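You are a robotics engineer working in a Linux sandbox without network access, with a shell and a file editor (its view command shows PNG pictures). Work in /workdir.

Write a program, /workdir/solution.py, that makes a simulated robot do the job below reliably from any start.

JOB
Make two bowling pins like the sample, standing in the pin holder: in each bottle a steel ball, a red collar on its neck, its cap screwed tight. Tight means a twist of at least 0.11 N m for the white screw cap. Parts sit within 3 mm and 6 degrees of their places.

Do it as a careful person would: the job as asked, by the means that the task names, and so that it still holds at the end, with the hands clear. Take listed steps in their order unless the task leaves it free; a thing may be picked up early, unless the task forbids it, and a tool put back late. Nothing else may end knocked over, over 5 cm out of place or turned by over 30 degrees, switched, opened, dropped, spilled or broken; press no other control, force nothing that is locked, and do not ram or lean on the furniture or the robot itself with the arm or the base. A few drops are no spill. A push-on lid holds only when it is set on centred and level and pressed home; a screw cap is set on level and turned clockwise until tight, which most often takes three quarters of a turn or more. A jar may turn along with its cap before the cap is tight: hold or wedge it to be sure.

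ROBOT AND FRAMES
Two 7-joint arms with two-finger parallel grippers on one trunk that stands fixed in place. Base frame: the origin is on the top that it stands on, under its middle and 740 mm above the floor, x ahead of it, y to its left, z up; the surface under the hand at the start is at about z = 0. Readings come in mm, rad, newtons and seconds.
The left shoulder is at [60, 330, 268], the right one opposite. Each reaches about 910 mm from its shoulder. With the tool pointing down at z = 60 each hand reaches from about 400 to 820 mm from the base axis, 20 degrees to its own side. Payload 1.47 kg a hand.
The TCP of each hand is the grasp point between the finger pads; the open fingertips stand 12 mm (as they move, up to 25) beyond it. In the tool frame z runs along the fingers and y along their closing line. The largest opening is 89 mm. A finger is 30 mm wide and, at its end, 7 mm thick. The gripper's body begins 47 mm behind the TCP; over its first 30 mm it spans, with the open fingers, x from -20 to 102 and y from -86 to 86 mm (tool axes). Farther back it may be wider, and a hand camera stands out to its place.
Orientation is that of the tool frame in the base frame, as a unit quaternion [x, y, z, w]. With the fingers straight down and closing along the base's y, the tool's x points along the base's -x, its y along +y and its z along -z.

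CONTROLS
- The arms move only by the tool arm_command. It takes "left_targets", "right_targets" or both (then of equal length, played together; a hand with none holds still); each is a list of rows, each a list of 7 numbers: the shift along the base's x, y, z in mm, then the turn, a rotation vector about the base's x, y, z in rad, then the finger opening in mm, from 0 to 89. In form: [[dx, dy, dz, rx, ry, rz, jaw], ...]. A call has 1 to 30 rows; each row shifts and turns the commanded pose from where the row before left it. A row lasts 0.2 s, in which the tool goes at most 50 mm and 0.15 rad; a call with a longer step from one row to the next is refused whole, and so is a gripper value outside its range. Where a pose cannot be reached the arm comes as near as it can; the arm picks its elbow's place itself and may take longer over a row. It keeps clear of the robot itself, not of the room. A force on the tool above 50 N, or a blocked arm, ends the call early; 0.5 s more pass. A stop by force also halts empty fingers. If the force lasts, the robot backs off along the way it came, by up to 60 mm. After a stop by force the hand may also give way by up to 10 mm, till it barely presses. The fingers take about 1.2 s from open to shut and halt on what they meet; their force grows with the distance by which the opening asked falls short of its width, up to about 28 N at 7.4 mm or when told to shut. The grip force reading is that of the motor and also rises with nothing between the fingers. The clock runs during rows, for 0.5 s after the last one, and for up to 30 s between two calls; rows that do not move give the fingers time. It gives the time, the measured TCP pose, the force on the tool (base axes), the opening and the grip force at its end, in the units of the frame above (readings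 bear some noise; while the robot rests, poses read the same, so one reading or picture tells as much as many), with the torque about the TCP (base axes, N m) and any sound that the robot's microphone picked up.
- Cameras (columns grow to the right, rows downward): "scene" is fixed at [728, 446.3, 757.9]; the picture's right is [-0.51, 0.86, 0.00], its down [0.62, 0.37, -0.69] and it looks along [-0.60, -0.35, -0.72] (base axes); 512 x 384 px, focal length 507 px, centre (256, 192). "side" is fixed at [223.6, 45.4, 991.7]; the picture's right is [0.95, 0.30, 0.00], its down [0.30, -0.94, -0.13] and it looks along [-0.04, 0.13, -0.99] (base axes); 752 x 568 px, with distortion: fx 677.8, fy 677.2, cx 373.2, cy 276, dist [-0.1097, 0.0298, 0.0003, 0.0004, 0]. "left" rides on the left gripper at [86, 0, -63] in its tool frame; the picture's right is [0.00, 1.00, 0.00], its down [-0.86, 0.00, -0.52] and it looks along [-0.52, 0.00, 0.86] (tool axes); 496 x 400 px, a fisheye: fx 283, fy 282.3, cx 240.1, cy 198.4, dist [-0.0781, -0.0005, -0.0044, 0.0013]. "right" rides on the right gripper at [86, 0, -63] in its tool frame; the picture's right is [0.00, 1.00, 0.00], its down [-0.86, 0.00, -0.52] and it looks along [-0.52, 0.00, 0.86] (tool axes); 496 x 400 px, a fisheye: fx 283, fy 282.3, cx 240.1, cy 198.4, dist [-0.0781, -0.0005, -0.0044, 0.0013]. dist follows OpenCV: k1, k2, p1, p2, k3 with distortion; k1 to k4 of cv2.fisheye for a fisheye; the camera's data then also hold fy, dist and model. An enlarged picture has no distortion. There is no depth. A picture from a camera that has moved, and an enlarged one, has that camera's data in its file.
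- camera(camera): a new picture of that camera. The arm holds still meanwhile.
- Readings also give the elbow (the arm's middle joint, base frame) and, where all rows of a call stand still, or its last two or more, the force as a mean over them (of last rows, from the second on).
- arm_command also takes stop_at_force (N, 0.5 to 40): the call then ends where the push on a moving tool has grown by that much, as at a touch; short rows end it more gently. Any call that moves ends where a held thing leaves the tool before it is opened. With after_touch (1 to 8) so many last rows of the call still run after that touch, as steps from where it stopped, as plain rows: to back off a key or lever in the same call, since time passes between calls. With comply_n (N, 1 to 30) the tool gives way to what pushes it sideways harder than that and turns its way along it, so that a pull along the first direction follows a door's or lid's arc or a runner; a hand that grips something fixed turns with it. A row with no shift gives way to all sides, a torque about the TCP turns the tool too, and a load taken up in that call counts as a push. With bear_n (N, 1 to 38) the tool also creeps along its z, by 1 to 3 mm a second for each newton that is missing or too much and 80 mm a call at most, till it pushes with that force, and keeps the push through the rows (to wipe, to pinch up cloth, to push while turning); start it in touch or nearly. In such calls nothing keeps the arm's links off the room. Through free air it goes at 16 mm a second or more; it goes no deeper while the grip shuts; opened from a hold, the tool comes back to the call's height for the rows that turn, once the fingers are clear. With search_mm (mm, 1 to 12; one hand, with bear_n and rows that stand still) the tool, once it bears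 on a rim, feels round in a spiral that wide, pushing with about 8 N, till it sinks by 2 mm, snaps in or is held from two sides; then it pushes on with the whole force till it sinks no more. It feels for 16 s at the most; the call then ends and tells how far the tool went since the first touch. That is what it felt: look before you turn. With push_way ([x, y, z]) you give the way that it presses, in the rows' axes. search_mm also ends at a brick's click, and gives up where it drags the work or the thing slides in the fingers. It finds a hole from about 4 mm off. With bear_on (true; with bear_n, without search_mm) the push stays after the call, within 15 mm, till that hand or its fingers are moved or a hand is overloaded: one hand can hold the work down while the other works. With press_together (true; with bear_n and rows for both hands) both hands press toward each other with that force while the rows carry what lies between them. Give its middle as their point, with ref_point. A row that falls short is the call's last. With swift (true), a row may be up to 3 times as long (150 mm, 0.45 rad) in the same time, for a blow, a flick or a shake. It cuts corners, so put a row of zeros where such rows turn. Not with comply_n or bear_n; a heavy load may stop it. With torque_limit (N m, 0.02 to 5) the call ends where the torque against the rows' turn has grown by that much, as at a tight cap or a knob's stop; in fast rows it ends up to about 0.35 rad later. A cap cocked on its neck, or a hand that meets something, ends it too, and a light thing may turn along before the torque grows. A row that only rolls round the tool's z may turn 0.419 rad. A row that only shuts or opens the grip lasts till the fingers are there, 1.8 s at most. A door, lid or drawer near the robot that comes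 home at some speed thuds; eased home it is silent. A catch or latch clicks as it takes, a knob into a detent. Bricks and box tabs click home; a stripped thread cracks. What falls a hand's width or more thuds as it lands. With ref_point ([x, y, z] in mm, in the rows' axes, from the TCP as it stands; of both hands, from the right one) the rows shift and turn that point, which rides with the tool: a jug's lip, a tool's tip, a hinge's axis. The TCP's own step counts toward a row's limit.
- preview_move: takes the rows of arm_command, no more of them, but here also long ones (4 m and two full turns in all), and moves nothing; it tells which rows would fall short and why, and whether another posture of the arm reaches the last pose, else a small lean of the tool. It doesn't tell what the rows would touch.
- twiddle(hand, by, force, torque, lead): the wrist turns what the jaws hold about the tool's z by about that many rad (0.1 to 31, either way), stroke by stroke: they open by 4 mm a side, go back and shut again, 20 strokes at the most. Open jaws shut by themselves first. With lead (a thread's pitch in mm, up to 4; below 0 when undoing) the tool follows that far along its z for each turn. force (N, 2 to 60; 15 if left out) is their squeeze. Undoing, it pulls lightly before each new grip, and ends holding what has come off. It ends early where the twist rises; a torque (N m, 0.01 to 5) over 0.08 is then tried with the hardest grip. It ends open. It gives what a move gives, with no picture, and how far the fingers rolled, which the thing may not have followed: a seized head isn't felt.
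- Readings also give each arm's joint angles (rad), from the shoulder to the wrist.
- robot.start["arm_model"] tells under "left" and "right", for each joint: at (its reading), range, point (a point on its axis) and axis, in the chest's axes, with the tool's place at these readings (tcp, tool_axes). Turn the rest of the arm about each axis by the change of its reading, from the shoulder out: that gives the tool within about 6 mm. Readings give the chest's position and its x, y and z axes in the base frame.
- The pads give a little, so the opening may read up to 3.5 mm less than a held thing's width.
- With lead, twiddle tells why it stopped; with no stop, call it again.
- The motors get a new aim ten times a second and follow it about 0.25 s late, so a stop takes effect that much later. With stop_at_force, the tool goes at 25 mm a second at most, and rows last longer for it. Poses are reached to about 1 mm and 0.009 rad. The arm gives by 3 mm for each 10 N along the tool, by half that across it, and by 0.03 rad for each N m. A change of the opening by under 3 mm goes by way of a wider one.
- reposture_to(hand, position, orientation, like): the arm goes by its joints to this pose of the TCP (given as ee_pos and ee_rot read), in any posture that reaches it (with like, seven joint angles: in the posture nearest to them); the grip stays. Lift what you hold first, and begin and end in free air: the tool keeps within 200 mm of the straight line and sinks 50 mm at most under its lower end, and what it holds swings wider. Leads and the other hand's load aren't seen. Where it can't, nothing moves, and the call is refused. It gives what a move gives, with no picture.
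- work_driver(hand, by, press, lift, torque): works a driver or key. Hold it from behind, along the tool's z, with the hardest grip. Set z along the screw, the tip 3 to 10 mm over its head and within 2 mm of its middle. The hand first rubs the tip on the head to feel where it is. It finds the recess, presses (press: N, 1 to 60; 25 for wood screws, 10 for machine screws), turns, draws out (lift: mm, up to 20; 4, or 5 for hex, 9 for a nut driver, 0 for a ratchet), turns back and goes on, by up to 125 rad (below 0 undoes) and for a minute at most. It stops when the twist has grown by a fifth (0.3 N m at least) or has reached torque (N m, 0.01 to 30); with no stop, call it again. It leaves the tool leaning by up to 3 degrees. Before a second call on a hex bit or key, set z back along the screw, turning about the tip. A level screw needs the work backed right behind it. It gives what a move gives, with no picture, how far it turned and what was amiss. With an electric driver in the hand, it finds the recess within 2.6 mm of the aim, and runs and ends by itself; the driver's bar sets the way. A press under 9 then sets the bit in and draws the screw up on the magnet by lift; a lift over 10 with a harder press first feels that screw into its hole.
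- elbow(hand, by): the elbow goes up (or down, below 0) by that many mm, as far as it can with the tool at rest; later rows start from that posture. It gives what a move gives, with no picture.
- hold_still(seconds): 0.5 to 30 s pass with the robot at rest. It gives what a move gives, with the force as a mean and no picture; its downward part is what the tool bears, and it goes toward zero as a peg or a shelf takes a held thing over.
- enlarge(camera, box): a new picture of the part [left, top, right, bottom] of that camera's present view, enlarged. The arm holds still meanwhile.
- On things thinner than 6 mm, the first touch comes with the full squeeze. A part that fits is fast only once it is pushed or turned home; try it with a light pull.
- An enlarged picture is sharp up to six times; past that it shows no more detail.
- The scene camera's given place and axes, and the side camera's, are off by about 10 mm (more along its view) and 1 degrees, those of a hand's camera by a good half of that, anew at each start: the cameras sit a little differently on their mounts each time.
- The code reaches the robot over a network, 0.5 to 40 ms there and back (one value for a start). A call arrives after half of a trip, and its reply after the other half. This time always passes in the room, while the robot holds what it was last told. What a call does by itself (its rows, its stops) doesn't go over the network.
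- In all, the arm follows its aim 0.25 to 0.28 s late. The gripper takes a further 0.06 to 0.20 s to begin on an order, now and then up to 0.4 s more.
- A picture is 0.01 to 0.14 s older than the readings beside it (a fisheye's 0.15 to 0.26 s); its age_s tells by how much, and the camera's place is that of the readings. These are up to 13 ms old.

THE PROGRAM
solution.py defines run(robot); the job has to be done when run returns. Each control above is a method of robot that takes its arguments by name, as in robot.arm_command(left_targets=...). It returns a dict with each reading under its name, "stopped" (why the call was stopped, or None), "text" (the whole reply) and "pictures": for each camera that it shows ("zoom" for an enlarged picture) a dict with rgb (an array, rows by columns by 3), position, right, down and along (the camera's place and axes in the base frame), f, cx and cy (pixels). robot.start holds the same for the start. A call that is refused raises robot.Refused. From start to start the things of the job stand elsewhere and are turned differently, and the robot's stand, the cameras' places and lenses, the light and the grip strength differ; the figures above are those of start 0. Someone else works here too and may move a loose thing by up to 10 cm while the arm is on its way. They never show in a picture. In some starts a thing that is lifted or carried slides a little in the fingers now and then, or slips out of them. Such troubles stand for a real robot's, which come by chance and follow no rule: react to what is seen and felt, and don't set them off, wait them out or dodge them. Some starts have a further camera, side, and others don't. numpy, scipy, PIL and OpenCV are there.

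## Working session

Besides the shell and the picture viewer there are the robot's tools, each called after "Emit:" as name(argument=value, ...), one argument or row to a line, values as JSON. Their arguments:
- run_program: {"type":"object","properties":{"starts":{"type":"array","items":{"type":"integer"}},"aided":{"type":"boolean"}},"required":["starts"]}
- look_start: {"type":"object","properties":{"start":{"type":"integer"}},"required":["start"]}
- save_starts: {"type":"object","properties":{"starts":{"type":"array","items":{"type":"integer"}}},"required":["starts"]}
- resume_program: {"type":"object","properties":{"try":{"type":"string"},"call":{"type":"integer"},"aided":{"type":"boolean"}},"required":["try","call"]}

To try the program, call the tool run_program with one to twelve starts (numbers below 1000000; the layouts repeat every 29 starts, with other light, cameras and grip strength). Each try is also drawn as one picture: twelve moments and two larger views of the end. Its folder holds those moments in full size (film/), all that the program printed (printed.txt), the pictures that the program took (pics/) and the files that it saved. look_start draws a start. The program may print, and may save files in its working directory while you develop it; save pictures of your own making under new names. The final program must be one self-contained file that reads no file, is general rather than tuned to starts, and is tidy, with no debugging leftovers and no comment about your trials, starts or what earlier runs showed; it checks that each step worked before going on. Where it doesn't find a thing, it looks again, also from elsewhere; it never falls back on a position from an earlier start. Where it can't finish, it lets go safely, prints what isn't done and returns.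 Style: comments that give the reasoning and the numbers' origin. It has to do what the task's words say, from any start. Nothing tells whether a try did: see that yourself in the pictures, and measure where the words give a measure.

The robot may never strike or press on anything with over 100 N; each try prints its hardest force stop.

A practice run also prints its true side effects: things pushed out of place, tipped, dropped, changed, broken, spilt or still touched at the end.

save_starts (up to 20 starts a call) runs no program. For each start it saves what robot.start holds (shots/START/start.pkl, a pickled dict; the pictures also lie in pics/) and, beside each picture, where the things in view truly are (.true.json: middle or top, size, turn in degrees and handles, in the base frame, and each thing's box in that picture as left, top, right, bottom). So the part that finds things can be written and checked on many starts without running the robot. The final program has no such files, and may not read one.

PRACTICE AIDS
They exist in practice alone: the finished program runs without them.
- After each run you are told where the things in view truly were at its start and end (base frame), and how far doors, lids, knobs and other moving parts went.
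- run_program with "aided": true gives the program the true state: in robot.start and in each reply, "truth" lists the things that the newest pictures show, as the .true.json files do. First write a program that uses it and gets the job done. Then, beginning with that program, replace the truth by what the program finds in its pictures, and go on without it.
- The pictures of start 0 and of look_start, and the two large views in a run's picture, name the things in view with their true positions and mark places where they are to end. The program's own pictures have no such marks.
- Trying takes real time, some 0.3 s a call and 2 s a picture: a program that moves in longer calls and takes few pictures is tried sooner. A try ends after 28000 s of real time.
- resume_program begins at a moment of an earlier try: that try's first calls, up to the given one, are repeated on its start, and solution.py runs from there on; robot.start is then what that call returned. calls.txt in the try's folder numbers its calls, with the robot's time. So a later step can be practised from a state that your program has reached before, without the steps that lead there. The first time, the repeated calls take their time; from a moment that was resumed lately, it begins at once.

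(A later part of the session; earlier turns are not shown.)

```bash
cd /workdir; cat src/g_job.py
```

```text
# ---------------------------------------------------------------- the job

# Where each hand looks from: the TCP's place, its yaw and its lean (degrees). Together they show
# all the table within reach from several sides, also round the robot's foot and the post.
SURVEY = {
    'right': [((230, -20, 290), 0, 0), ((290, 40, 300), 80, -15), ((330, 120, 280), 180, 10),
              ((250, 150, 290), -90, -15), ((430, 20, 290), 180, -15)],
    'left': [((320, 250, 290), 0, -15), ((310, 380, 290), 60, 0), ((340, 470, 280), 180, 10),
             ((260, 520, 290), -90, -15), ((430, 270, 290), 180, -15)]}
LOOK_GAP = 32.0  # a held part is aimed from this far above its place, so that the camera sees both
# N m. The task asks for 0.11; the mean of three readings scatters by 0.01, and weak pads slip at about 0.2.
TIGHT = 0.15
ASKEW = 6.5  # a part that has missed its place is 11 mm too high or more; heights show up to 3 mm off
NEARBY = np.vstack([np.zeros(3), circle(5, 0, count=6), circle(10, 0, count=10)])  # a fit finds its way from 3 mm off
ATTEMPTS = 14


class Job:
    def __init__(self, robot):
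        self.table = Table()
        self.rig = Rig(robot, self.table)
        self.failed = []  # the tool poses of grips that did not get their part up
        self.way_back = None  # a plan for putting the held part back where it was taken

    def survey(self, vary):
        """Look the table over with both hand cameras. A later round varies the views' places and turns."""
        rig, views = self.rig, []
        self.table.known = False
        for side, stations in SURVEY.items():
            hand = side if side in rig.seeing else OTHER[side]
            rig.park(OTHER[hand])
            space = rig.space(hand, rig.width(hand))
            poses = [(place + vary * np.array([25.0, 40, 0]), tool_down(*np.radians([yaw + 25 * vary, lean])))
                     for place, yaw, lean in stations]
            goals = [q[0] for _, q in filter(None, (best_posture(space, [pose]) for pose in poses))]
            while goals:
                rig.travel(hand, goals.pop(int(np.argmin([abs(q - rig.joints(hand)).max() for q in goals]))))
                views.append(rig.look(hand))
        self.table.update(views)

    def look_closely(self, hand, part):
        """Measure a loose part again from close by. A ball mirrors the table along its rim, so
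        less of its outline shows, and it takes an enlarged picture to place it."""
        if self.table.measure([self.rig.look(hand)], part, (6, 4, 3, 2)) < (0.25 if part.kind == 'ball' else 0.45):
            raise Setback(f'the {part.kind} is no longer where it was seen')
        if part.kind == 'ball':
            view = self.rig.look(hand, part.solids()[0])
            part.pos = (best_fit(view, [Part('ball', part.pos)], freedom([3, 3, 0], [0, 0, 0])) or part).pos

    def take(self, plan):
        """Go to a loose part and lift it. Gives False where the robot will not make that grip."""
        rig, part, hand, grip = self.rig, plan.part, plan.hand, plan.grip
        self.failed.append(grip.on(part))
        rig.park(OTHER[hand])
        rig.grip(hand, grip.opening)
        rig.travel(hand, plan.posture)
        if hand in rig.seeing:
            self.look_closely(hand, part)
        pos, axes = grip.on(part)
        if not rig.reaches(hand, pos - axes[:, 2]):
            return False
        rig.move(hand, pos - (50 if part.kind != 'bottle' else 70) * axes[:, 2], axes)
        if not rig.feel(hand, pos - axes[:, 2], axes, TOUCH):
            raise Setback(f'the fingers met something on their way to the {part.kind}')
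        rig.align(hand, pos, 0.9, 1.3)
        held = grip.holding(part.kind)
        held.pos += (pos - rig.pose(hand)[0]) @ axes * [1, 0, 1]
        self.clasp(hand, part.kind)
        rig.held[hand], self.way_back = held, (0.0, [plan.posture], part.pos)
        self.table.loose.remove(part)
        rig.feel(hand, pos + LIFT * UP, None, 15)
        self.failed.pop()
        rig.move(hand, pos - APPROACH * axes[:, 2])
        return True

    def clasp(self, hand, kind):
        """Shut the fingers on a part; its width tells that they have it. The pads give by up to 3.5 mm."""
        self.rig.grip(hand, 0)
        if not -4.5 < self.rig.width(hand) - 2 * RADIUS[kind] < 2:
            raise Setback(f'the {hand} hand did not get hold of the {kind}')

    def let_go(self, hand):
        """Open and draw back. A falling ball can kick the light bottle out of its hole, so at
        first the fingers open only just enough for it, and stay over the bottle's rim."""
        rig, width = self.rig, self.rig.width(hand)
        kind, rig.held[hand] = rig.held[hand].kind, None
        if kind == 'ball':
            rig.grip(hand, width + 3.6)
            rig.call('hold_still', seconds=1)
        rig.grip(hand, width + RELEASE)
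        pos, axes = rig.pose(hand)
        rig.move(hand, pos - 35 * axes[:, 2] + 4 * UP, step=12)
        rig.move(hand, withdrawn(pos, axes))

    def plan_aside(self, hand, held, without=()):
        """The cost and posture for standing a held part on a free spot, and that seat."""
        for spot in self.table.free_spots():
            seat = spot + HALF_HEIGHT[held.kind] * UP
            plan = plan_setting(self.rig, hand, held, seat + 2 * UP, 60, without)
            if plan:
                return *plan, seat
        return None

    def set_aside(self, hand, planned):
        """Put the held part down on a free spot, or else as it was planned."""
        rig, held = self.rig, self.rig.held[hand]
        _, goals, seat = self.plan_aside(hand, held) or planned
        rig.park(OTHER[hand])
        rig.travel(hand, *goals)
        pos = rig.pose(hand)[0] + seat - rig.load(hand).pos
        rig.feel(hand, pos + 6 * UP, None, TOUCH)
        rig.press(hand, pos[2] - 15)
        self.table.loose.append(Part(held.kind, np.r_[rig.load(hand).pos[:2], seat[2]]))
        self.let_go(hand)

    def first_plan(self, parts, onward):
        """The first of the parts that a hand can take and set down again, and how. In a tight
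        corner only a finer search finds a grip."""
        for step, part in itertools.product((18, 6), parts):
            plan = plan_taking(self.rig, part, step, lambda hand, held: onward(hand, held, [part]), self.failed)
            if plan:
                return plan
        return None

    def fetch(self, kind, pin):
        """Take up a part of that kind, with a hand that can bring it to the pin. Where no grip
        allows that, the part or one of its neighbours is first moved to a free spot."""
        table, unmoved = self.table, list(self.table.loose)
        for _ in range(8):
            parts = [part for part in table.loose if part.kind == kind]
            parts.sort(key=lambda part: -pin.side * table.side(part))
            if not parts:
                raise Setback(f'no {kind} was found')
            plan = self.first_plan(parts, lambda hand, held, without: self.plan_fitting(hand, held, pin, without))
            if plan:
                if self.take(plan):
                    return plan
                continue
            gaps = {other: min(flat_gap(other.pos, part.pos) for part in parts) for other in unmoved}
            neighbours = sorted((other for other in unmoved if gaps[other] < 110), key=gaps.get)
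            plan = self.first_plan(neighbours, self.plan_aside)
            if plan is None:
                break
            if self.take(plan):
                unmoved.remove(plan.part)
                self.set_aside(plan.hand, plan.onward)
        raise Setback(f'no hand can get at the {kind}')

    def plan_fitting(self, hand, held, pin, without=()):
        if hand not in self.rig.seeing:
            return None
        hover = MEETS[held.kind] + LOOK_GAP - HOME[held.kind]
        return plan_setting(self.rig, hand, held, pin.part(held.kind).pos, hover, [pin, *without], aimed=True)

    def locate(self, view, pin, covers=()):
        """Measure where a pin, or its empty hole, stands; parts that may hide it are given. Gives the
        height at which it shows: the cameras' places are only known to about 2 mm along their view."""
        table = self.table
        old = table.holder if pin.done == 0 else pin.part('bottle')
        behind = [part for other in table.pins for part in other.parts() if other is not pin or part.kind != 'bottle']
        behind += [*covers] + [table.holder] * (pin.done > 0)
        new = best_fit(view, [type(old)(old.kind, old.pos + shift, old.axes, behind) for shift in NEARBY],
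                       freedom([4, 4, 3], [0, 0, 0.02]))
        if new is None:
            raise Setback(f'the {old.kind} is no longer where it was seen')
        if pin.done == 0:
            table.slabs[1] = Slab(new.kind, new.pos * [1, 1, 0], new.axes)
        pin.place = table.hole(pin) if pin.done == 0 else new.pos * [1, 1, 0]
        return new.pos[2]

    def aim(self, hand, pin):
        """Measure the held part and its place in one picture, so that the camera's errors cancel.
        The pads centre a part between them to a degree or so; along them it may have slid or tipped."""
        rig = self.rig
        part, (pos, axes) = rig.load(hand), rig.pose(hand)
        level = MEETS[part.kind] - HALF_HEIGHT[part.kind]
        round_place = [circle(26, z, pin.place) for z in (level, max(level - 35, 24))]
        view = rig.look(hand, np.vstack(part.solids() + round_place))
        seen = best_fit(view, [Part(part.kind, part.pos + axes @ slide, part.axes) for slide in NEARBY[:, [0, 2, 1]]],
                        freedom([3, 0.5, 3], [0, 0, 0] if part.kind == 'ball' else [0.02, 0.1, 0], axes))
        if seen:
            rig.held[hand] = Part(part.kind, (seen.pos - pos) @ axes, axes.T @ seen.axes)
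        self.locate(view, pin, [rig.load(hand)])

    def hook(self, hand, pin, axes):
        """A collar or cap fits its neck to under a millimetre, finer than the arm moves. So it is
        tipped, its low edge dipped beside the neck and drawn against it, and only then set level.
        The bottle gives by that millimetre or two, and so centres itself in the bore."""
        rig, held, aslant = self.rig, self.rig.held[hand], tipped(axes)
        low = unit(aslant @ held.axis * [1, 1, 0])
        edge = held.pos + BORE * low @ axes - HALF_HEIGHT[held.kind] * held.axis
        rim = pin.place + (HOME['bottle'] + HALF_HEIGHT['bottle']) * UP + NECK_RADIUS * low
        rig.move(hand, rim + 3.5 * low + 7 * UP - aslant @ edge, aslant, step=15)
        rig.align(hand, rim + 3.5 * low + 3 * UP - aslant @ edge, 0.7)
        way = (3.5, 3, aslant), (-1.2, 3, aslant), (-1.2, 3.5, axes), (BORE - NECK_RADIUS, 6, axes)
        for out, depth, turned in way:
            rig.feel(hand, rim + out * low - depth * UP - turned @ edge, turned, TOUCH)

    def fit_in(self, hand, pin, planned):
        """Lower the held part to its place. The height at which it bears tells whether it went home."""
        rig = self.rig
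        kind, plan = rig.held[hand].kind, self.plan_fitting(hand, rig.held[hand], pin) or planned
        rig.travel(hand, *np.roll(plan[1], -pin.setbacks, axis=0))  # after a setback, from another side
        above = rig.pose(hand)
        for _ in range(5):
            self.aim(hand, pin)
            held, axes = rig.held[hand], rig.pose(hand)[1]
            axes = upright(held, np.arctan2(-axes[0, 1], axes[1, 1]))
            origin = pin.place + setting_origin(held, axes)
            if kind in HOOKED:
                self.hook(hand, pin, axes)
            else:
                rig.move(hand, origin + (MEETS[kind] + 20) * UP, axes, step=15)
                rig.feel(hand, origin + (MEETS[kind] + 8) * UP, axes, TOUCH)
                rig.align(hand, origin + (MEETS[kind] + 5) * UP, 0.7)
            rig.press(hand, origin[2] + HOME[kind] + 0.7)
            if rig.pose(hand)[0][2] < origin[2] + HOME[kind] + 3:
                return self.let_go(hand)
            rig.feel(hand, np.r_[rig.pose(hand)[0][:2], above[0][2]], None, 15)
            rig.move(hand, *above)
        raise Setback(f'the {kind} would not go into its place')

    def inspect(self, view, pin, kind):
        """Find what was put on a pin; gives that part as it sits, or None."""
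        behind = {'bottle': [self.table.holder], 'collar': pin.parts(), 'cap': []}[kind]
        heights = [HOME[kind]] + [TIGHT_CAP_HEIGHT] * (kind == 'cap') + [*np.linspace(HOME[kind], MEETS[kind], 4)[1:]]
        part = best_fit(view, [Part(kind, pin.place + height * UP, behind=behind) for height in heights],
                        freedom([1, 1, 4], [0.05, 0.05, 0]))
        # The edges of a bare neck can pass for a collar's, and a collar's for a cap's; the colour tells.
        red = part and view.sample(view.shade('red'), part.world(circle(15.5, 5))).mean() > 0.3
        return part if red == (kind == 'collar') else None

    def holds_ball(self, pin):
        """Look straight down the bottle's neck. The floor is evenly dull, its light varying by
        a third; a ball shines more than twice as brightly as the shadow round it."""
        hand, posture = plan_looking(self.rig, pin.place, -0.4, 265)
        self.rig.park(OTHER[hand])
        self.rig.travel(hand, posture)
        view = self.rig.look(hand, circle(14, 124, pin.place))
        self.locate(view, pin)
        inside = np.vstack([circle(radius, 124, pin.place) for radius in np.arange(1, 7.6, 0.25)])
        dark, bright = np.percentile(view.sample(view.shade('light'), inside), [4, 85])
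        return bright > 1.7 * dark

    def is_home(self, pin, kind, hand=None):
        """Check a step by sight. A part that sits askew counts as a loose one, to be taken up again."""
        if kind == 'ball':
            return self.holds_ball(pin)
        if hand is None:
            hand, posture = plan_looking(self.rig, pin.place, 0, 265)
            self.rig.park(OTHER[hand])
            self.rig.travel(hand, posture)
        part = self.inspect(self.rig.look(hand, pin.outline(20 if kind == 'bottle' else 85)), pin, kind)
        if part and part.pos[2] < HOME[kind] + ASKEW:
            return flat_gap(part.pos, pin.place) < 5
        self.table.loose += [part] if part else []
        return False

    def twist(self, hand, pin):
        """The torque with which a hand turns a cap clockwise: the mean of what both wrists
        feel about the pin's axis."""
        rig = self.rig
        felt = {h: rig.last[h + '_ft_torque'][2] + np.cross(rig.pose(h)[0] - pin.place, rig.force(h))[2] / 1000
                for h in HANDS}
        return (felt[hand] - felt[OTHER[hand]]) / 2

    def turn(self, hand, pin, angle, step, **options):
        """Turn the tool clockwise about the pin's axis; gives the angle that it really turned by."""
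        rig = self.rig
        (pos, axes), count = rig.pose(hand), int(np.ceil(angle / step))
        rig.rows(hand, [[0, 0, 0, 0, 0, -angle / count]] * count + [np.zeros(6)],
                 ref_point=[*map(float, (pin.place - pos)[:2]), 0.0], **options)
        return -Rotation.from_matrix(rig.pose(hand)[1] @ axes.T).as_rotvec()[2]

    def screw(self, plan, pin):
        """Turn the cap clockwise, stroke by stroke, till it is tight."""
        rig, hand, (last, first), turned = self.rig, plan.hand, plan.yaws, 0.0
        while turned < 14:  # the thread takes a turn and a half, and draws the cap down 3.3 mm a turn
            pos, axes = cap_grip(pin.place + max(TIGHT_CAP_HEIGHT, HOME['cap'] - turned / 2) * UP, first)
            rig.grip(hand, CAP_OPENING)
            rig.move(hand, pos, axes)
            rig.align(hand, pos, 0.9)
            self.clasp(hand, 'cap')
            left, twists = first - last, []
            while left > 0.3:
                made = self.turn(hand, pin, left - 0.2, 0.14, torque_limit=0.1, bear_n=BEARING, push_way=[0, 0, -1])
                # A stop by torque lets the wrists spring back. So the cap is then turned on in
                # small plain steps, after which the twist stands and can be read.
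                seated = bool(rig.last['stopped'])
                while seated and made < left:
                    made += max(0.03, self.turn(hand, pin, 0.045, 0.03))
                    twists.append(self.twist(hand, pin))
                    if sum(twists[-3:]) > 3 * TIGHT:
                        return
                    seated = twists[-1] > 0.05
                left, turned = left - max(made, 0.2), turned + max(made, 0.2)
        raise Setback('the cap did not get tight')

    def visit_cap(self, plan, pin):
        """Come down on a held pin's cap, screw it tight and go up again."""
        rig, hand, yaw = self.rig, plan.hand, np.mean(plan.yaws)
        rig.grip(hand, CAP_OPENING)
        rig.travel(hand, plan.above)
        if hand in rig.seeing:
            cap = self.inspect(rig.look(hand, pin.outline(85)), pin, 'cap')
            if cap is None:
                raise Setback('the cap is no longer on the bottle')
            pin.place = cap.pos * [1, 1, 0]
        if not rig.feel(hand, *cap_grip(pin.part('cap').pos, yaw), TOUCH):
            raise Setback('the fingers met something on their way to the cap')
        self.screw(plan, pin)
        rig.grip(hand, CAP_OPENING)
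        rig.move(hand, *cap_grip(pin.part('cap').pos, yaw))
        rig.move(hand, *cap_grip(pin.part('cap').pos, yaw, OVER_CAP), step=15)

    def hold(self, plan, pin):
        """Take a pin's bottle from the side."""
        rig, hand, (pos, axes), planned = self.rig, OTHER[plan.hand], plan.hold, pin.place
        rig.park(plan.hand)
        rig.grip(hand, HOLD_OPENING)
        rig.travel(hand, plan.beside)
        self.locate(rig.look(hand, pin.outline(60)), pin)
        pos = pos + pin.place - planned
        rig.move(hand, pos - 50 * axes[:, 2], axes)
        if not rig.feel(hand, pos, axes, TOUCH):
            raise Setback('the fingers met something on their way to the bottle')
        rig.align(hand, pos, 0.5)
        self.clasp(hand, 'bottle')

    def tighten(self, pin):
        """One hand holds the bottle from the side while the other screws its cap down."""
        rig, plan = self.rig, plan_screwing(self.rig, pin)
        if plan is None:
            raise Setback('the hands cannot both get at the pin')
        self.hold(plan, pin)
        hand = OTHER[plan.hand]
        (pos, axes), place = rig.pose(hand), pin.place
        for shift in plan.carry:
            rig.feel(hand, pos + shift, axes, 15)
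        pin.place = place + (rig.pose(hand)[0] - pos) * [1, 1, 0]
        try:
            self.visit_cap(plan, pin)
        finally:  # tight or not, a pin that was lifted out goes back into its hole
            self.retreat(plan.hand)
            if plan.carry:
                for shift in plan.carry[-2::-1]:
                    rig.feel(hand, pos + shift, axes, 15)
                rig.align(hand, pos + 17 * UP, 0.7)
                rig.press(hand, pos[2] + 0.7)
                pin.place = place
        rig.grip(hand, HOLD_OPENING)
        rig.move(hand, pos - 50 * axes[:, 2], step=15)
        rig.move(hand, withdrawn(pos, axes))
        # A cocked cap gets tight too, but stays up. Its height is taken against the bottle's, from the side.
        view = rig.look(hand, pin.outline(60))
        error, cap = self.locate(view, pin) - HOME['bottle'], self.inspect(view, pin, 'cap')
        if cap is None or error > ASKEW or cap.pos[2] - error > (TIGHT_CAP_HEIGHT + HOME['cap']) / 2:
            raise Setback('the pin is not right down in its hole, or its cap not right down on it')

    def advance(self, pin):
        """Do a pin's next step."""
        if pin.done == len(STEPS):
            self.tighten(pin)
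        else:
            kind = STEPS[pin.done]
            # A part that is missing after a setback may have ended in its place all the same.
            if not (pin.setbacks and self.table.lacks(kind) and self.is_home(pin, kind)):
                plan = self.fetch(kind, pin)
                self.fit_in(plan.hand, pin, plan.onward)
                if not self.is_home(pin, kind, plan.hand):
                    raise Setback(f'the {kind} does not sit in its place')
        pin.done, pin.setbacks = pin.done + 1, 0

    def retreat(self, hand):
        """Get a hand away from the table. What it carries is first put down on a free spot."""
        rig = self.rig
        pos, axes = rig.pose(hand)
        if rig.held[hand]:
            if pos[2] < 170:
                rig.feel(hand, pos + 50 * UP, None, 15)
            self.set_aside(hand, self.way_back)
        elif pos[2] < 170:
            if rig.jaw[hand] == 0:
                rig.grip(hand, min(OPEN, rig.width(hand) + RELEASE))
            rig.feel(hand, pos - 60 * axes[:, 2], None, 15)
        rig.park(hand)

    def clear_away(self):
        for hand in sorted(HANDS, key=lambda hand: -self.rig.pose(hand)[0][2]):
            self.retreat(hand)

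    def unfinished(self):
        return [pin for pin in self.table.pins if pin.done <= len(STEPS)]

    def work(self, attempt):
        """Survey the table and do all that is left, both pins step by step."""
        if attempt:
            self.clear_away()
        self.survey((attempt + 1) % 3 - 1)
        while pins := [pin for pin in self.unfinished() if pin.setbacks < 4]:
            pin = min(pins, key=lambda pin: pin.done)
            try:
                self.advance(pin)
            except Setback:
                pin.setbacks += 1
                raise


def persist(robot, action, times):
    """Call action(attempt) till it goes through."""
    for attempt in range(times):
        try:
            return action(attempt)
        except (Setback, robot.Refused) as setback:
            print('Setback:', setback)


def run(robot):
    job = Job(robot)
    persist(robot, job.work, ATTEMPTS)
    persist(robot, lambda attempt: job.clear_away(), 4)
    for pin in job.unfinished():
        left = [f'put the {kind} in' for kind in STEPS[pin.done:]] + ['tighten the cap']
        print('Not done for one pin:', ', '.join(left))
    if not job.unfinished():
        print('Both pins are made.')
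```

```bash
cd /workdir; cat src/f_plan.py src/a_head.py
```

```text
# ---------------------------------------------------------------- grips

APPROACH = 85.0  # how far back along the fingers a part is looked at before it is taken
LIFT = 14.0  # how far it is raised straight up before the hand draws back again
# The fingertips' height above a part's underside. Low parts need all of the pads that they can get.
TIP_CLEARANCE = {'cap': 4.0, 'collar': 1.0, 'ball': 1.0}
RELEASE = 14.0  # how much wider than a part the fingers open to let go
HOOKED = ('collar', 'cap')  # the parts that go over the neck
BOTTLE_GRIP = 6.0  # above its middle: still on the straight wall, and well over the holder


@dataclass
class Grip:
    """A way to hold a part: the tool's pose in the part's frame, and the opening to come in with."""
    pos: np.ndarray
    axes: np.ndarray
    lean: float
    opening: float
    cost: float

    def on(self, part):
        return part.world(self.pos), part.axes @ self.axes

    def holding(self, kind):
        return Part(kind, -self.pos @ self.axes, self.axes.T)


def grip_point(kind, lean, lift=0.0):
    """Where the part's middle lies in the tool frame. Low parts are taken with the fingertips
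    just off the table, or `lift` higher; the more the tool leans, the nearer to their low corner."""
    up, sine, side = tool_down(0, lean)[2], abs(np.sin(lean)), np.sign(lean)
    if kind == 'bottle':
        return np.array([0, 0, 12 + lift]) - BOTTLE_GRIP * up
    tip, height = fingertip(2 * RADIUS[kind]), HALF_HEIGHT[kind] - TIP_CLEARANCE[kind] - lift
    if kind == 'ball':  # it shoots out unless its middle is well on the pads: equally far from both edges
        inset = height / (np.cos(lean) + sine)
        return np.array([side * (FINGER_HALF_WIDTH - inset), 0, tip - inset])
    inset = min(FINGER_HALF_WIDTH, 2.5 / max(sine, 1e-3))
    return np.array([side * (FINGER_HALF_WIDTH - inset), 0, tip]) + (height - inset * sine) * up


def grips(rig, hand, part, step):
    """For each turn (in steps of so many degrees) and lean of the tool, the best way to set
    the fingers round a part. Cheapest first."""
    width, ways = 2 * RADIUS[part.kind], []
    # To clear a neighbour, the fingers may be set higher (mm: cost) or to one side of the part's middle.
    lifts = {'bottle': {0: 0, 4: 1}, 'ball': {0: 0, 1.5: 1.5, 3: 5, 4: 8},
             'collar': {0: 0, 1: 0.7, 3: 2, 5: 3.5}, 'cap': {0: 0, 2: 1, 4: 2}}[part.kind]
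    asides = {'bottle': [0], 'ball': [0, -5, 5, -9, 9]}.get(part.kind, [0, -6, 6])
    for lean in np.radians([0, -15, -30, -45, 15, 30] + ([-60, -75] if part.tilt > 0.8 else [])):
        for yaw in np.radians(np.arange(0, 360, step)):
            axes = tool_down(yaw, lean)
            world = part.axes @ axes
            # A leaning tool has less of the pads on the part, and sees less if its camera dips.
            cost = 2.5 * abs(world[2, 1]) + (1 + world[2, 2]) * 4 + abs(lean) * (2 if lean > 0 else 0.8)
            if world[2, 2] < -0.68 and abs(world[2, 1]) < 0.4:
                ways += [(len(ways), axes, aside * rot_z(yaw)[:, 0] - axes @ grip_point(part.kind, lean, lift), lean,
                          cost + lifts[lift] + abs(aside) / 8) for lift in lifts for aside in ([0] if lean else asides)]
    family, axes, pos, lean, cost = map(np.array, zip(*ways))
    poses = part.world(pos), part.axes @ axes
    # Shutting fingers may nudge a loose neighbour aside, but must not scrape on anything fixed.
    shuts = rig.space(hand, width, without=rig.table.loose).tool_gaps(*poses) > 0.3
    found = {}
    for opening, extra in ((width + 20, 0.0), (width + 10, 0.7)):
        space = rig.space(hand, opening, without=[part])
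        clear = sum(space.tool_gaps(*poses, wider) > 0.3 for wider in (0, 2, 5, 9))
        for i in np.flatnonzero(shuts & (clear > 0)):
            grip = Grip(pos[i], axes[i], lean[i], opening, cost[i] + extra + (3.0, 1.4, 0.5, 0.0)[clear[i] - 1])
            found[family[i]] = min(found.get(family[i], grip), grip, key=lambda g: g.cost)
    return sorted(found.values(), key=lambda g: g.cost)


@dataclass
class Taking:
    """A part, the hand and grip for it, the posture to come from, and the plan for setting it down."""
    part: Part
    hand: str
    grip: Grip
    posture: np.ndarray
    onward: tuple


def plan_taking(rig, part, step, onward, failed):
    """The cheapest way to take a part. `onward(hand, held)` plans how to set it down again from
    that grip, and gives the cost first, or None. Grips like the `failed` tool poses cost more."""
    options = [(hand, grip) for hand in HANDS if flat_gap(part.pos, SHOULDER[hand]) < 830
               for grip in grips(rig, hand, part, step)]
    for _, grip in options:
        pos, axes = grip.on(part)
        grip.cost += 3 * sum(flat_gap(pos, old[0]) < 30 and abs(axes - old[1]).max() < 0.5 for old in failed)
    best, later, feasible = (np.inf, None), {}, 0
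    for hand, grip in sorted(options, key=lambda option: option[1].cost):
        if grip.cost + 1.0 > best[0] or feasible > 24:
            break
        pos, axes = grip.on(part)
        if later.get((hand, grip.lean), 0) is None:
            continue
        way = [pos - APPROACH * axes[:, 2], pos - APPROACH / 2 * axes[:, 2], pos, pos + LIFT * UP]
        space = rig.space(hand, grip.opening, without=[part])
        found = best_posture(space, [(at, axes) for at in way], rig.joints(hand))
        if found:
            if (hand, grip.lean) not in later:
                later[hand, grip.lean] = onward(hand, grip.holding(part.kind))
            if then := later[hand, grip.lean]:
                feasible += 1
                taking = Taking(part, hand, grip, found[1][0], then)
                best = min(best, (grip.cost + found[0] + then[0], taking), key=lambda pair: pair[0])
    return best[1]


def upright(held, yaw):
    """Tool axes that stand a held part upright, with the camera facing along yaw."""
    return tool_down(yaw, np.arctan2(-held.axis[0], -held.axis[2]))


def setting_origin(held, axes):
    """Where the TCP is to be, from the seat of a held part's middle. A part may have slid so deep
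    between the fingers that it is their tips which meet what it is set on."""
    foot = axes @ held.world([0, 0, -HALF_HEIGHT[held.kind]])
    tips = fingertip(2 * RADIUS[held.kind]) * axes[2, 2] - FINGER_HALF_WIDTH * abs(axes[2, 0])
    return (max(0, foot[2] + 1 - tips) - HALF_HEIGHT[held.kind]) * UP - foot


def tipped(axes):
    """Tool axes at which a collar or cap is hooked over the neck: tipped toward the plumb line, or past it."""
    return axes @ rot_y(-0.33 if axes[2, 0] > 0.1 else 0.33)


def withdrawn(pos, axes):
    """Where the hand goes after letting go: back along its fingers, and a little up."""
    return pos - 60 * axes[:, 2] + 25 * UP


def plan_setting(rig, hand, held, seat, hover, without, aimed=False):
    """The cost, and the best few postures from which to lower a held part by `hover` onto `seat`:
    a free spot, or with `aimed` its place on a pin."""
    space, found = rig.space(hand, 2 * RADIUS[held.kind] + RELEASE, without=without), []
    for yaw in np.radians(np.arange(0, 360, 30)):
        axes = upright(held, yaw)
        pos = seat + setting_origin(held, axes)
        way = [(pos + hover * UP, axes), (pos, axes), (withdrawn(pos, axes), axes)]
        if aimed and held.kind != 'bottle':  # straight above the neck, the part would hide it from the camera
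            ahead, sight = rot_z(yaw)[:, 0], axes @ (held.pos - CAMERA_AT)
            way[0] = way[0][0] + max(0, 34 - 40 * (sight @ ahead) / -sight[2]) * ahead, axes
        if aimed and held.kind in HOOKED:
            way.insert(1, (seat + (MEETS[held.kind] - HOME[held.kind]) * UP - tipped(axes) @ held.pos, tipped(axes)))
        if held.kind != 'bottle' or space.tool_gaps(pos, axes) > 6:  # it may have slid in the fingers
            found.append(best_posture(space, way, rig.joints(hand)))
    found = sorted(filter(None, found), key=lambda pair: pair[0])
    return (found[0][0] + 2 / len(found), [q[0] for _, q in found[:3]]) if found else None  # few ways mean a tight spot


def plan_looking(rig, point, lean, camera_height):
    """The hand and posture that best look at a point: straight down on it, or without a lean aslant."""
    found = []
    for hand in rig.seeing:
        space = rig.space(hand, rig.width(hand))
        for yaw in np.radians(np.arange(0, 360, 30)):
            axes = tool_down(yaw, lean)
            pos = np.r_[point[:2], camera_height] - axes @ (CAMERA_AT * [bool(lean), 1, 1])
            best = best_posture(space, [(pos, axes)], rig.joints(hand))
            found += [(best[0] + flat_gap(rig.pose(hand)[0], point) / 200, hand, best[1][0])] if best else []
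    if not found:
        raise Setback('no hand can look at the pin')
    return min(found, key=lambda way: way[0])[1:]


HOLD_OPENING, CAP_OPENING = 62.0, 43.0
OVER_CAP = 65.0  # from this far above its grip the hand looks at a cap that it is to turn


def plan_holding(space, place, carry):
    """Ways to take a standing bottle from the side, below its shoulder, and to bring it through
    the shifts in `carry`: cost, the postures on the way, and the tool's pose. Cheapest first."""
    holds = []
    for yaw in np.radians(np.arange(0, 360, 15)):
        for lean, height in ((-1.35, 57), (-1.35, 66), (-1.15, 64)):
            axes = tool_down(yaw, lean)
            pos = np.r_[place[:2], height] - 13 * axes[:, 2]
            way = [withdrawn(pos, axes), pos - 50 * axes[:, 2], pos] + [pos + shift for shift in carry]
            clear = space.tool_gaps(np.array(way[2:]), axes).min() > 8
            found = clear and best_posture(space, [(at, axes) for at in way])
            if found:
                holds.append((*found, (pos, axes)))
                break
    return sorted(holds, key=lambda hold: hold[0])


def cap_grip(cap, yaw, above=0.0):
    axes = tool_down(yaw)
    return cap + above * UP - axes @ grip_point('cap', 0), axes


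def sweep(hand, cap, yaw, posture):
    """The yaws, to both sides of the given one, at which the arm reaches a cap, and its postures."""
    found = {yaw: posture}
    for step in (0.2, -0.2):
        at, q = yaw, posture
        while abs(at - yaw) < 3 and (q := nearest_posture(hand, *cap_grip(cap, at + step), q)) is not None:
            at += step
            if q[3] > 0.75 and abs(q[6]) < 2.85:  # short of the straight elbow and the roll's ends
                found[at] = q
    return np.array(sorted(found)), np.array([found[at] for at in sorted(found)])


@dataclass
class Screwing:
    """One hand turns a cap from above, between two yaws, while the other holds the bottle."""
    hand: str
    above: np.ndarray
    yaws: tuple
    beside: np.ndarray
    hold: tuple
    carry: list


def longest_stroke(space, turning):
    """The indices of the longest row of free postures: 2.8 rad at most, which one call can turn."""
    runs, count = ndimage.label((space.gaps(turning) >= ROW_ROOM + [0, 6, 5]).all(1))
    stroke = np.flatnonzero(runs == 1 + np.argmax(np.bincount(runs)[1:])) if count else []
    return stroke[max(0, len(stroke) // 2 - 7):][:15]


def screwings(rig, pin, hand, carry):
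    """The ways in which that hand can turn a pin's cap, with their costs. Long strokes cost least."""
    other, cap = OTHER[hand], pin.part('cap').pos + (carry[-1] if carry else 0)
    space, tops = rig.space(hand, CAP_OPENING, without=[pin]), []
    for yaw in np.radians(np.arange(0, 360, 30)):
        top = best_posture(space, [cap_grip(cap, yaw, OVER_CAP), cap_grip(cap, yaw)])
        tops += [(*top, yaw)] if top else []
    for top_cost, top, yaw in sorted(tops, key=lambda top: top[0])[:2]:
        yaws, turning = sweep(hand, cap, yaw, top[1])
        links = np.vstack([rig.spheres(hand, rig.parked(hand))] + [rig.spheres(hand, q)[:len(LINK_OF)] for q in top])
        holds = plan_holding(rig.space(other, HOLD_OPENING, None, [pin], links), pin.place, carry)
        for hold_cost, hold, pose in holds[:8]:
            holding = rig.spheres(other, hold[-1], 2 * RADIUS['bottle'])
            stroke = longest_stroke(rig.space(hand, CAP_OPENING, None, [pin], holding), turning)
            if len(stroke) < 5:
                continue
            ends, middle = tuple(yaws[stroke[[0, -1]]]), turning[stroke[len(stroke) // 2]]
            above = nearest_posture(hand, *cap_grip(cap, np.mean(ends), OVER_CAP), middle)
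            if above is not None:
                yield top_cost + hold_cost + 60 / len(stroke), Screwing(hand, above, ends, hold[0], pose, carry)


def plan_screwing(rig, pin):
    """How to tighten a pin's cap. Right in front of an arm's foot there is no room for both
    hands; there the holding hand lifts the pin out and brings it before the holder."""
    along, across, _ = rig.table.holder.axes.T
    front = 80 * np.sign(across[0]) * across
    for carry in ([], [22 * UP, 22 * UP + front, front - 100 * pin.side * along]):
        plans = [plan for holding in rig.seeing for plan in screwings(rig, pin, OTHER[holding], carry)]
        if plans:  # after a setback another one is tried
            return sorted(plans, key=lambda plan: plan[0])[3 * pin.setbacks % len(plans)][1]
    return None


"""Make two bowling pins: bottle into the holder, ball in, collar on, cap screwed tight.

The hand cameras survey the table and are calibrated from those same pictures. Each part
is measured again from close by just before it is taken, and once more in the fingers.
The holder does not grip a bottle, so one hand holds it while the other tightens the cap.
Lengths are in mm, angles in rad, and all places are in the base frame.
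"""
import heapq
import itertools
import time
from dataclasses import dataclass

import cv2
import numpy as np
from scipy import ndimage
from scipy.linalg import block_diag
from scipy.spatial.distance import cdist
from scipy.spatial.transform import Rotation

HANDS = ('left', 'right')
OTHER = {'left': 'right', 'right': 'left'}
UP = np.array([0.0, 0.0, 1.0])


class Setback(Exception):
    """A step did not work; the job looks at the table again and tries anew."""


def unit(v):
    return v / (np.linalg.norm(v, axis=-1, keepdims=True) + 1e-12)


def flat_gap(a, b):
    """Horizontal distance between two places."""
    return float(np.hypot(a[0] - b[0], a[1] - b[1]))


def rot_z(a):
    c, s, o = np.cos(a), np.sin(a), np.zeros(np.shape(a))
    return np.stack([c, -s, o, s, c, o, o, o, o + 1], -1).reshape(np.shape(a) + (3, 3))


def rot_y(a):
    c, s, o = np.cos(a), np.sin(a), np.zeros(np.shape(a))
    return np.stack([c, o, s, o, o + 1, o, -s, o, c], -1).reshape(np.shape(a) + (3, 3))


def tool_down(yaw, lean=0.0):
    """Tool axes with a level closing line. The camera faces along yaw; a positive lean
    swings the fingers from straight down toward that direction."""
    return rot_z(yaw) @ rot_y(np.pi - lean)
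```

```bash
cd /workdir; cat src/d_find.py
```

```text
# ---------------------------------------------------------------- the things

# All sizes were measured from calibrated pictures. Flat things: half sizes and top height.
SLABS = {'board': ((250.25, 100.15), 6.0), 'holder': ((80, 35), 24.0), 'strip': ((70, 20), 18.0)}
HOLE_OFFSET, HOLE_RADIUS = 43.0, 20.7
SAMPLE_BLOCK_TOP = 30.0
# The parts as convex pieces turned from profiles: (radius, height above the part's middle).
PROFILES = {
    'bottle': [[(15.5, -56), (19, -54), (20, -49), (20, 8), (19.5, 12), (18.6, 18), (17.1, 24), (15.7, 28)],
               [(11.4, 28), (11.9, 44), (11.9, 53), (11.4, 56)]],
    'cap': [[(15.7, -9.5), (15.9, -7.7), (15.75, 8.4), (14.7, 9.5)]],
    'collar': [[(18.5, -5), (18.5, 5)]],
    'ball': [[(7.9 * np.cos(a), 7.9 * np.sin(a)) for a in np.linspace(-1.45, 1.45, 15)]]}
SOLIDS = {kind: [np.vstack([circle(*knot) for knot in piece]) for piece in pieces] for kind, pieces in PROFILES.items()}
RADIUS = {'bottle': 20.0, 'cap': 15.5, 'collar': 18.5, 'ball': 8.0}
HALF_HEIGHT = {'bottle': 56.0, 'cap': 9.5, 'collar': 5.0, 'ball': 8.0}
MOUTH_RADIUS, NECK_RADIUS, BORE = 9.7, 11.9, 12.7  # the bore is that of a collar
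STEPS = ('bottle', 'ball', 'collar', 'cap')  # in the order in which they go in; then the cap is tightened
# Heights of a part's middle in the holder: where it first meets its place, and where it is home.
# The ball is let go in the mouth, with the fingertips on its rim.
# A cap rests on the thread, and sinks as it is screwed on.
MEETS = {'bottle': 80.0, 'ball': 132.0, 'collar': 129.0, 'cap': 133.5}
HOME = {'bottle': 68.0, 'ball': 131.0, 'collar': 101.0, 'cap': 122.0}
TIGHT_CAP_HEIGHT = 118.0
# The same parts as spheres, for keeping a carried one clear of things.
SPHERES = {'bottle': chain((0, 0, -37, 20), (0, 0, 10, 20), (0, 0, 44, 12)), 'ball': np.array([[0, 0, 0, 8.0]]),
           'cap': np.c_[circle(6, 0, count=6), [9] * 6], 'collar': np.c_[circle(13, 0, count=8), [4.8] * 8]}


class Thing:
    """A thing's kind and pose. Slabs have their origin on the table, parts in their middle.
    `behind` lists parts that may hide it in a picture."""

    def __init__(self, kind, pos, axes=np.eye(3), behind=()):
        self.kind, self.pos, self.axes, self.behind = kind, np.array(pos, float), axes, behind

    def world(self, points):
        return np.asarray(points, float) @ self.axes.T + self.pos


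class Slab(Thing):
    def outlines(self, view):
        half, top = SLABS[self.kind]
        if self.kind == 'board':
            return [silhouette(view, self.solids()[0], 8, 'light', -1)]
        holes = (-HOLE_OFFSET, HOLE_OFFSET) if self.kind == 'holder' else ()
        return [polygon(self.world(rectangle(half, top)), 4, 'light')] + [
            polygon(self.world(circle(HOLE_RADIUS, top, (x, 0))), 3, 'light', -1) for x in holes]

    def solids(self):
        half, top = SLABS[self.kind]
        return [self.world(np.vstack([rectangle(half, 0), rectangle(half, top)]))]

    def covers(self, points, margin=0.0):
        return (abs(((points - self.pos) @ self.axes)[..., :2]) < np.add(SLABS[self.kind][0], margin)).all(-1)

    def blocks(self):
        half, top = SLABS[self.kind]
        return [block(self.pos, top, half=half, yaw=np.arctan2(self.axes[1, 0], self.axes[0, 0]))]


class Part(Thing):
    @property
    def axis(self):
        return self.axes[:, 2]

    @property
    def tilt(self):
        return float(np.arccos(np.clip(self.axis[2], -1, 1)))

    def solids(self):
        return [self.world(solid) for solid in SOLIDS[self.kind]]

    def holds(self, point, margin=6.0):
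        local = (point - self.pos) @ self.axes
        return np.hypot(*local[:2]) < RADIUS[self.kind] + margin and abs(local[2]) < HALF_HEIGHT[self.kind] + margin

    def blocks(self):
        tops = [solid[:, 2].max() for solid in self.solids()]
        if self.tilt > 0.8:
            return [block(self.pos, max(tops), half=(HALF_HEIGHT[self.kind], RADIUS[self.kind]),
                          yaw=np.arctan2(self.axis[1], self.axis[0]))]
        return [block(self.pos, top, max(knot[0] for knot in piece)) for top, piece in zip(tops, PROFILES[self.kind])]

    def outlines(self, view):
        """From afar only the silhouette's hue tells; an enlarged picture shows every edge."""
        sharp = view.fisheye is None
        shade = 'colour' if sharp else {'collar': 'redness', 'ball': 'steel'}.get(self.kind, 'whiteness')
        spacing = 0.8 if sharp else max(1.2, np.linalg.norm(self.pos - view.pos) / 100)
        solids, half = self.solids(), HALF_HEIGHT[self.kind]
        facing = unit(view.pos - self.world([0, 0, half])) @ self.axis
        found = [silhouette(view, solid, spacing, shade) for solid in solids]
        if self.kind == 'bottle':
            found = [edge.only(overlap(view, edge.points, other) < -1) for edge, other in zip(found, solids[::-1])]
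            if facing > (0.15 if sharp else 0.5):
                found.append(polygon(self.world(circle(MOUTH_RADIUS, half)), spacing, 'light', -1))
        if self.kind == 'cap' and not sharp:  # its side may take on the wood's hue, but its top stays bright
            found.append(polygon(self.world(circle(RADIUS['cap'], half)), spacing, 'light'))
        if self.kind == 'collar':  # one sees through it where both ends of the bore are open
            ends = [self.world(circle(BORE, side * half)) for side in (1, -1)]
            for end, other in zip(ends, ends[::-1]):
                edge = polygon(end, spacing, shade, -1)
                found.append(edge.only(overlap(view, edge.points, other) > 0))
        return found


# ---------------------------------------------------------------- finding them

def plane(xs, ys):
    return np.stack(np.meshgrid(xs, ys, [0.0], indexing='ij'), -1)[:, :, 0]


CELL = 2.5
GRID = plane(np.arange(-100, 600, CELL), np.arange(-320, 800, CELL))  # the table within reach


def top_views(views, shades, height):
    """Maps of the table at a height: each shade's mean over the views that see the spot,
    and the number of those views."""
    points = (GRID + np.multiply.outer(height, UP)).astype(np.float32)
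    total = 0
    for view in views:
        values = view.sample(np.dstack([view.reach()] + [view.shade(name) for name in shades]), points)
        seen = values[..., :1] > np.linalg.norm(points - view.pos.astype(np.float32), axis=-1, keepdims=True)
        values[..., 0] = 1
        total = total + values * seen
    return np.moveaxis(total[..., 1:] / np.maximum(total[..., :1], 1), 2, 0), total[..., 0]


def disc(outer, inner=-1.0):
    span = np.arange(-int(outer / CELL), int(outer / CELL) + 1) * CELL
    distance = np.hypot(*np.meshgrid(span, span))
    return ((distance <= outer) & (distance > inner)).astype(np.uint8)


def mean_over(image, shape):
    return cv2.filter2D(image, -1, shape.astype(np.float32) / shape.sum(), borderType=cv2.BORDER_REPLICATE)


def spot(image, inner, outer):
    """By how much a disc stands out from a ring around it."""
    return mean_over(image, disc(inner)) - mean_over(image, disc(outer + 5, outer))


def peaks(score, least, apart, most=6):
    """Grid indices of the highest separate peaks."""
    score, found = score.copy(), []
    while len(found) < most and score.max() > least:
        found.append(np.unravel_index(score.argmax(), score.shape))
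        score[np.linalg.norm(GRID - GRID[found[-1]], axis=-1) < apart] = 0
    return found


def find_slab(kind, light, seen, allowed):
    """The place and turn at which the slab's rim stands out most from the band around it."""
    sign, count = -1 if kind == 'board' else 1, int(np.hypot(*SLABS[kind][0]) / CELL / 2) + 5
    # Clipped to the range from board to wood, so that black or white things count no more.
    light = np.clip(light, *np.percentile(light[seen > 2], [20, 75]))[::2, ::2].astype(np.float32)
    offsets = plane(*[np.arange(-count, count + 1) * 2 * CELL] * 2)
    found = []
    for yaw in np.radians(np.arange(0, 180, 3)):
        slab = Slab(kind, np.zeros(3), rot_z(yaw))
        inner, edge, outer = (slab.covers(offsets, margin) for margin in (-15, 0, 15))
        score = sign * (mean_over(light, edge & ~inner) - mean_over(light, outer & ~edge))
        score[~allowed[::2, ::2]] = -np.inf
        slab.pos = GRID[::2, ::2].reshape(-1, 3)[score.argmax()]
        found.append((score.max(), slab))
    return max(found, key=lambda pair: pair[0])[1]


def calibrate(views):
    """Find the flat things, and from their known sizes the cameras' true places and colours."""
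    (light,), seen = top_views(views, ['log light'], SLABS['board'][1])
    board = find_slab('board', light, seen, seen > 3)
    (light,), seen = top_views(views, ['log light'], SLABS['holder'][1])
    holder = find_slab('holder', light, seen, board.covers(GRID, -20))
    strip = find_slab('strip', light, seen, board.covers(GRID, -20) & ~holder.covers(GRID, 20))
    lenses = list(dict.fromkeys(view.lens for view in views))
    flat = freedom([30, 30, 0], [0, 0, 0.1])
    fit(views, [board], [flat], (16, 12), lenses)
    if fit(views, [board, holder, strip], [flat] * 3, (8, 5, 3, 2), lenses)[0] < 0.7:
        for lens in lenses:
            lens.fix = np.zeros(6)
        raise Setback('the work board and the holder were not found')
    around = polygon(board.world(rectangle(np.add(SLABS['board'][0], 25), 0)), 6, 'light').points
    for lens in lenses:
        lens.wood = 4 + np.median(np.vstack([view.sample(view.rgb, around)[~view.hidden(around)]
                                             for view in views if view.lens is lens]), 0).astype(np.float32)
    for view in views:
        view.nearest, view.shades = None, {}
    return board, holder, strip


def tilted(azimuth, tilt):
    return rot_z(azimuth) @ rot_y(tilt)


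def cloth_domes(cloth):
    """Spheres, sunk half into the table, that cover the clothes; these are up to 80 mm high."""
    left, domes = np.minimum(cv2.distanceTransform(cloth, cv2.DIST_L2, 5) * CELL, 75), []
    while left.max() > 20:
        index = np.unravel_index(left.argmax(), left.shape)
        domes.append([*GRID[index], left[index] + 5])
        left[np.linalg.norm(GRID - GRID[index], axis=-1) < left[index]] = 0
    return np.reshape(domes, (-1, 4))


@dataclass(eq=False)
class Pin:
    """One hole of the holder: where its axis meets the table, how many steps are done there,
    and how often the next one has failed."""
    side: int
    place: np.ndarray = None
    done: int = 0
    setbacks: int = 0

    def part(self, kind):
        tight = kind == 'cap' and self.done > len(STEPS)
        return Part(kind, self.place + (TIGHT_CAP_HEIGHT if tight else HOME[kind]) * UP)

    def parts(self):
        return [self.part(kind) for kind in STEPS[:self.done] if kind != 'ball']

    def outline(self, low):
        """Points round the pin from that height up, for framing a picture."""
        return np.vstack([circle(24, height, self.place) for height in (low, 142)])


class Table:
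    """What is known of the things on the table."""

    def __init__(self):
        self.slabs, self.sample, self.loose, self.domes = [], None, [], np.zeros((0, 4))
        self.pins, self.known = [Pin(-1), Pin(1)], False

    @property
    def holder(self):
        return self.slabs[1]

    def hole(self, pin):
        return self.holder.world([pin.side * HOLE_OFFSET, 0, 0])

    def side(self, part):
        """How far a part lies along the row of the holes."""
        return (part.pos - self.holder.pos) @ self.holder.axes[:, 0]

    def walls(self):
        """The wall behind the robot, and the one at the table's left end."""
        return -170.0, self.slabs[0].pos[1] + 700 if self.slabs else 810.0

    def blocks(self, without=()):
        if not self.known:  # nothing on the table is higher than the sample
            return [block((300, 200), 150, half=(250, 500))]
        found = [block(self.sample.pos, 146, 20), block(self.sample.pos, SAMPLE_BLOCK_TOP + 2, half=(29, 29))]
        fitted = [part for pin in self.pins if pin not in without for part in pin.parts()]
        for thing in self.slabs + self.loose + fitted:
            found += [] if thing in without else thing.blocks()
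        return found

    def free_spots(self):
        """Places on the board with room for a hand, those that both hands reach best first."""
        board = self.slabs[0]
        spots = board.world(plane(np.arange(-210, 211, 30), np.arange(-60, 61, 30)).reshape(-1, 3))
        spots = spots[block_distance(spots, np.array(self.blocks([board]))) > 50] + SLABS['board'][1] * UP
        return sorted(spots, key=lambda spot: flat_gap(spot, (380, 120)))[:16:2]

    def support(self, points, margin=0.0):
        """The height of what lies under the points."""
        return np.max([SLABS[slab.kind][1] * slab.covers(points, margin) for slab in self.slabs], axis=0)

    def rest(self, part):
        """Bring a fitted pose in line with gravity. A cap or collar may rest aslant on the
        board's edge, and a ball on a collar."""
        if part.kind == 'ball':
            rims = [other.pos[2] + HALF_HEIGHT['collar'] for other in self.loose
                    if other.kind == 'collar' and 8 < flat_gap(other.pos, part.pos) < RADIUS['collar'] + 2]
            floors = np.array(rims + [self.support(part.pos, margin) for margin in (-2, 2)]) + RADIUS['ball']
            part.pos[2] = floors[0] if rims else floors[np.argmin(abs(floors - part.pos[2]))]
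            return
        under = self.support(circle(RADIUS[part.kind], 0, part.pos))
        level = part.tilt < 0.07 or (part.tilt < 0.5 and np.ptp(under) == 0)
        part.axes = np.eye(3) if level else tilted(np.arctan2(part.axis[1], part.axis[0]), part.tilt)
        points = np.vstack(part.solids())
        part.pos[2] -= (points[:, 2] - self.support(points, -3)).min()

    def measure(self, views, part, reaches):
        """Fit a loose part to the pictures; gives the share of its outline that was found.
        One picture alone does not tell the height or the slant."""
        several, lies = len(views) > 1, part.tilt > 0.8
        slant = 0.2 * (several and part.kind in ('cap', 'collar'))
        height = 5 * (several and part.kind != 'bottle')
        share, count = fit(views, [part], [freedom([8, 8, height], [slant, slant, 0.2 * lies])], reaches)
        if several:
            self.rest(part)
        return share if count > 20 else 0.0

    def update(self, views):
        """Take in a survey. After the first, the holder may have been moved, with or without its pins."""
        if not self.slabs:
            self.slabs = list(calibrate(views))
        else:
            self.holder.behind = [part for pin in self.pins for part in pin.parts()]
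            flat = freedom([30, 30, 0], [0, 0, 0.1])
            if fit(views, [self.holder], [flat], (8, 5, 3, 2))[0] < 0.6:
                (light,), seen = top_views(views, ['log light'], SLABS['holder'][1])
                moved = find_slab('holder', light, seen, self.holder.covers(GRID, 100))
                moved.axes = moved.axes @ (HALF_TURN if moved.axes[:, 0] @ self.holder.axes[:, 0] < 0 else np.eye(3))
                if fit(views, [moved], [flat], (8, 5, 3, 2))[0] < 0.4:
                    raise Setback('the holder was not found')
                self.slabs[1] = moved
        self.find_parts(views)
        self.known = True

    def find_parts(self, views):
        """Find the loose parts, the sample and the clothes. A spot counts as filled where the
        views agree on a part's colour there; the part's outline then has to fit them too."""
        floor = self.support(GRID)
        (low, red, dyed), seen = top_views(views, ['white', 'red', 'dyed'], floor + 8)
        middle, neck = (top_views(views, ['white'], z)[0][0] for z in (floor + 19, 100.0))
        shoulder, collared = top_views(views, ['white', 'red'], 65.0)[0]
        if self.sample is None:  # it stands on a block, and so is the tallest
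            tall = mean_over(np.minimum(shoulder, top_views(views, ['white'], 138.0)[0][0]), disc(10)) * (floor > 0)
            place = GRID.reshape(-1, 3)[tall.argmax()]
            self.sample = Part('bottle', place + (SAMPLE_BLOCK_TOP + HALF_HEIGHT['bottle']) * UP)
            fit(views, [self.sample], [freedom([8, 8, 0], [0, 0, 0])], (8, 5, 3))
        for pin in self.pins:
            pin.place = self.hole(pin)
            stands = (shoulder + collared)[np.linalg.norm(GRID - pin.place, axis=-1) < 10].mean() > 0.6
            pin.done = max(1, pin.done) if stands else 0
        cloth = ndimage.binary_fill_holes(cv2.morphologyEx(np.uint8(dyed > 0.5), cv2.MORPH_CLOSE, disc(5)))
        cloth = cv2.morphologyEx(np.uint8(cloth), cv2.MORPH_OPEN, disc(23))
        self.domes = cloth_domes(cloth)
        # Wide pale areas are the floor beyond the table's edge.
        pale = cv2.morphologyEx(np.uint8((low > 0.4) | (seen < 2)), cv2.MORPH_OPEN, disc(32))
        free = (cloth == 0) & (cv2.dilate(pale, disc(5)) == 0) & (seen >= 2)
        taken = [(self.sample.pos, 32), ((0, 0), 55)]
        for hand in HANDS:  # each arm's foot, and the pale socket behind it
            taken += [(SHOULDER[hand], 70), (SHOULDER[hand] - [80, 0, 0], 30)]
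        for place, radius in taken + [(pin.place, 26) for pin in self.pins if pin.done]:
            free &= np.linalg.norm(GRID[..., :2] - place[:2], axis=-1) > radius

        offsets, yaws, bars = plane(*[np.arange(-20, 21) * CELL] * 2), np.radians(np.arange(0, 180, 12)), []
        for yaw in yaws:
            along, across, _ = np.moveaxis(abs(offsets @ rot_z(yaw)), 2, 0)
            bars.append(mean_over(middle, (along < 40) & (across < 15))
                        - mean_over(middle, (along < 35) & (abs(across - 29) < 4)))
        bar_yaw = yaws[np.argmax(bars, 0)]
        upright = np.minimum.reduce([middle, shoulder, neck])
        upright -= np.median(upright, axis=1, keepdims=True)  # the floor, which fills whole rows
        # Largest first, since a piece of a bottle would also pass for a cap or a ball.
        searches = [('bottle', False, spot(upright, 10, 33), 0.35),
                    ('bottle', True, np.max(bars, 0), 0.4),
                    ('cap', False, spot(low, 13, 21), 0.35),
                    ('collar', False, mean_over(red, disc(18, 11)) - mean_over(red, disc(27, 23)), 0.25),
                    ('ball', False, np.maximum(spot(low, 5, 10), spot(middle, 5, 10)), 0.55)]
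        self.loose = []
        for kind, lies, score, least in searches:
            for index in peaks(score * free, least, 1.6 * RADIUS[kind]):
                place = GRID[index] + floor[index] * UP
                if kind != 'collar' and any(p.kind != 'collar' and p.holds(place + 10 * UP) for p in self.loose):
                    continue
                if lies:  # the neck, at one end or the other, shifts the middle toward it
                    ways = [tilted(bar_yaw[index] + turn, np.pi / 2) for turn in (0, np.pi)]
                    tried = [Part(kind, place + RADIUS[kind] * UP + 8 * axes[:, 2], axes) for axes in ways]
                else:  # what a tall part hides in all the views looks like more of it, and shifts its spot
                    shifts = circle(12, 0, count=6) if kind == 'bottle' and score[index] > 0.5 else []
                    tried = [Part(kind, place + shift + HALF_HEIGHT[kind] * UP) for shift in [0, *shifts]]
                shares = [self.measure(views, part, (8, 5, 3, 2) if kind == 'bottle' else (4, 3, 2)) for part in tried]
                # A ball is too small for its outline to tell much, so there the spot decides. Less
                # evidence will do as long as the job still lacks a part of that kind.
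                evidence = score[index] - 0.17 if kind == 'ball' else max(shares)
                if evidence > (0.47 if self.lacks(kind) else 0.55):
                    self.loose.append(tried[int(np.argmax(shares))])

    def lacks(self, kind):
        return sum(pin.done <= STEPS.index(kind) for pin in self.pins) > sum(part.kind == kind for part in self.loose)
```

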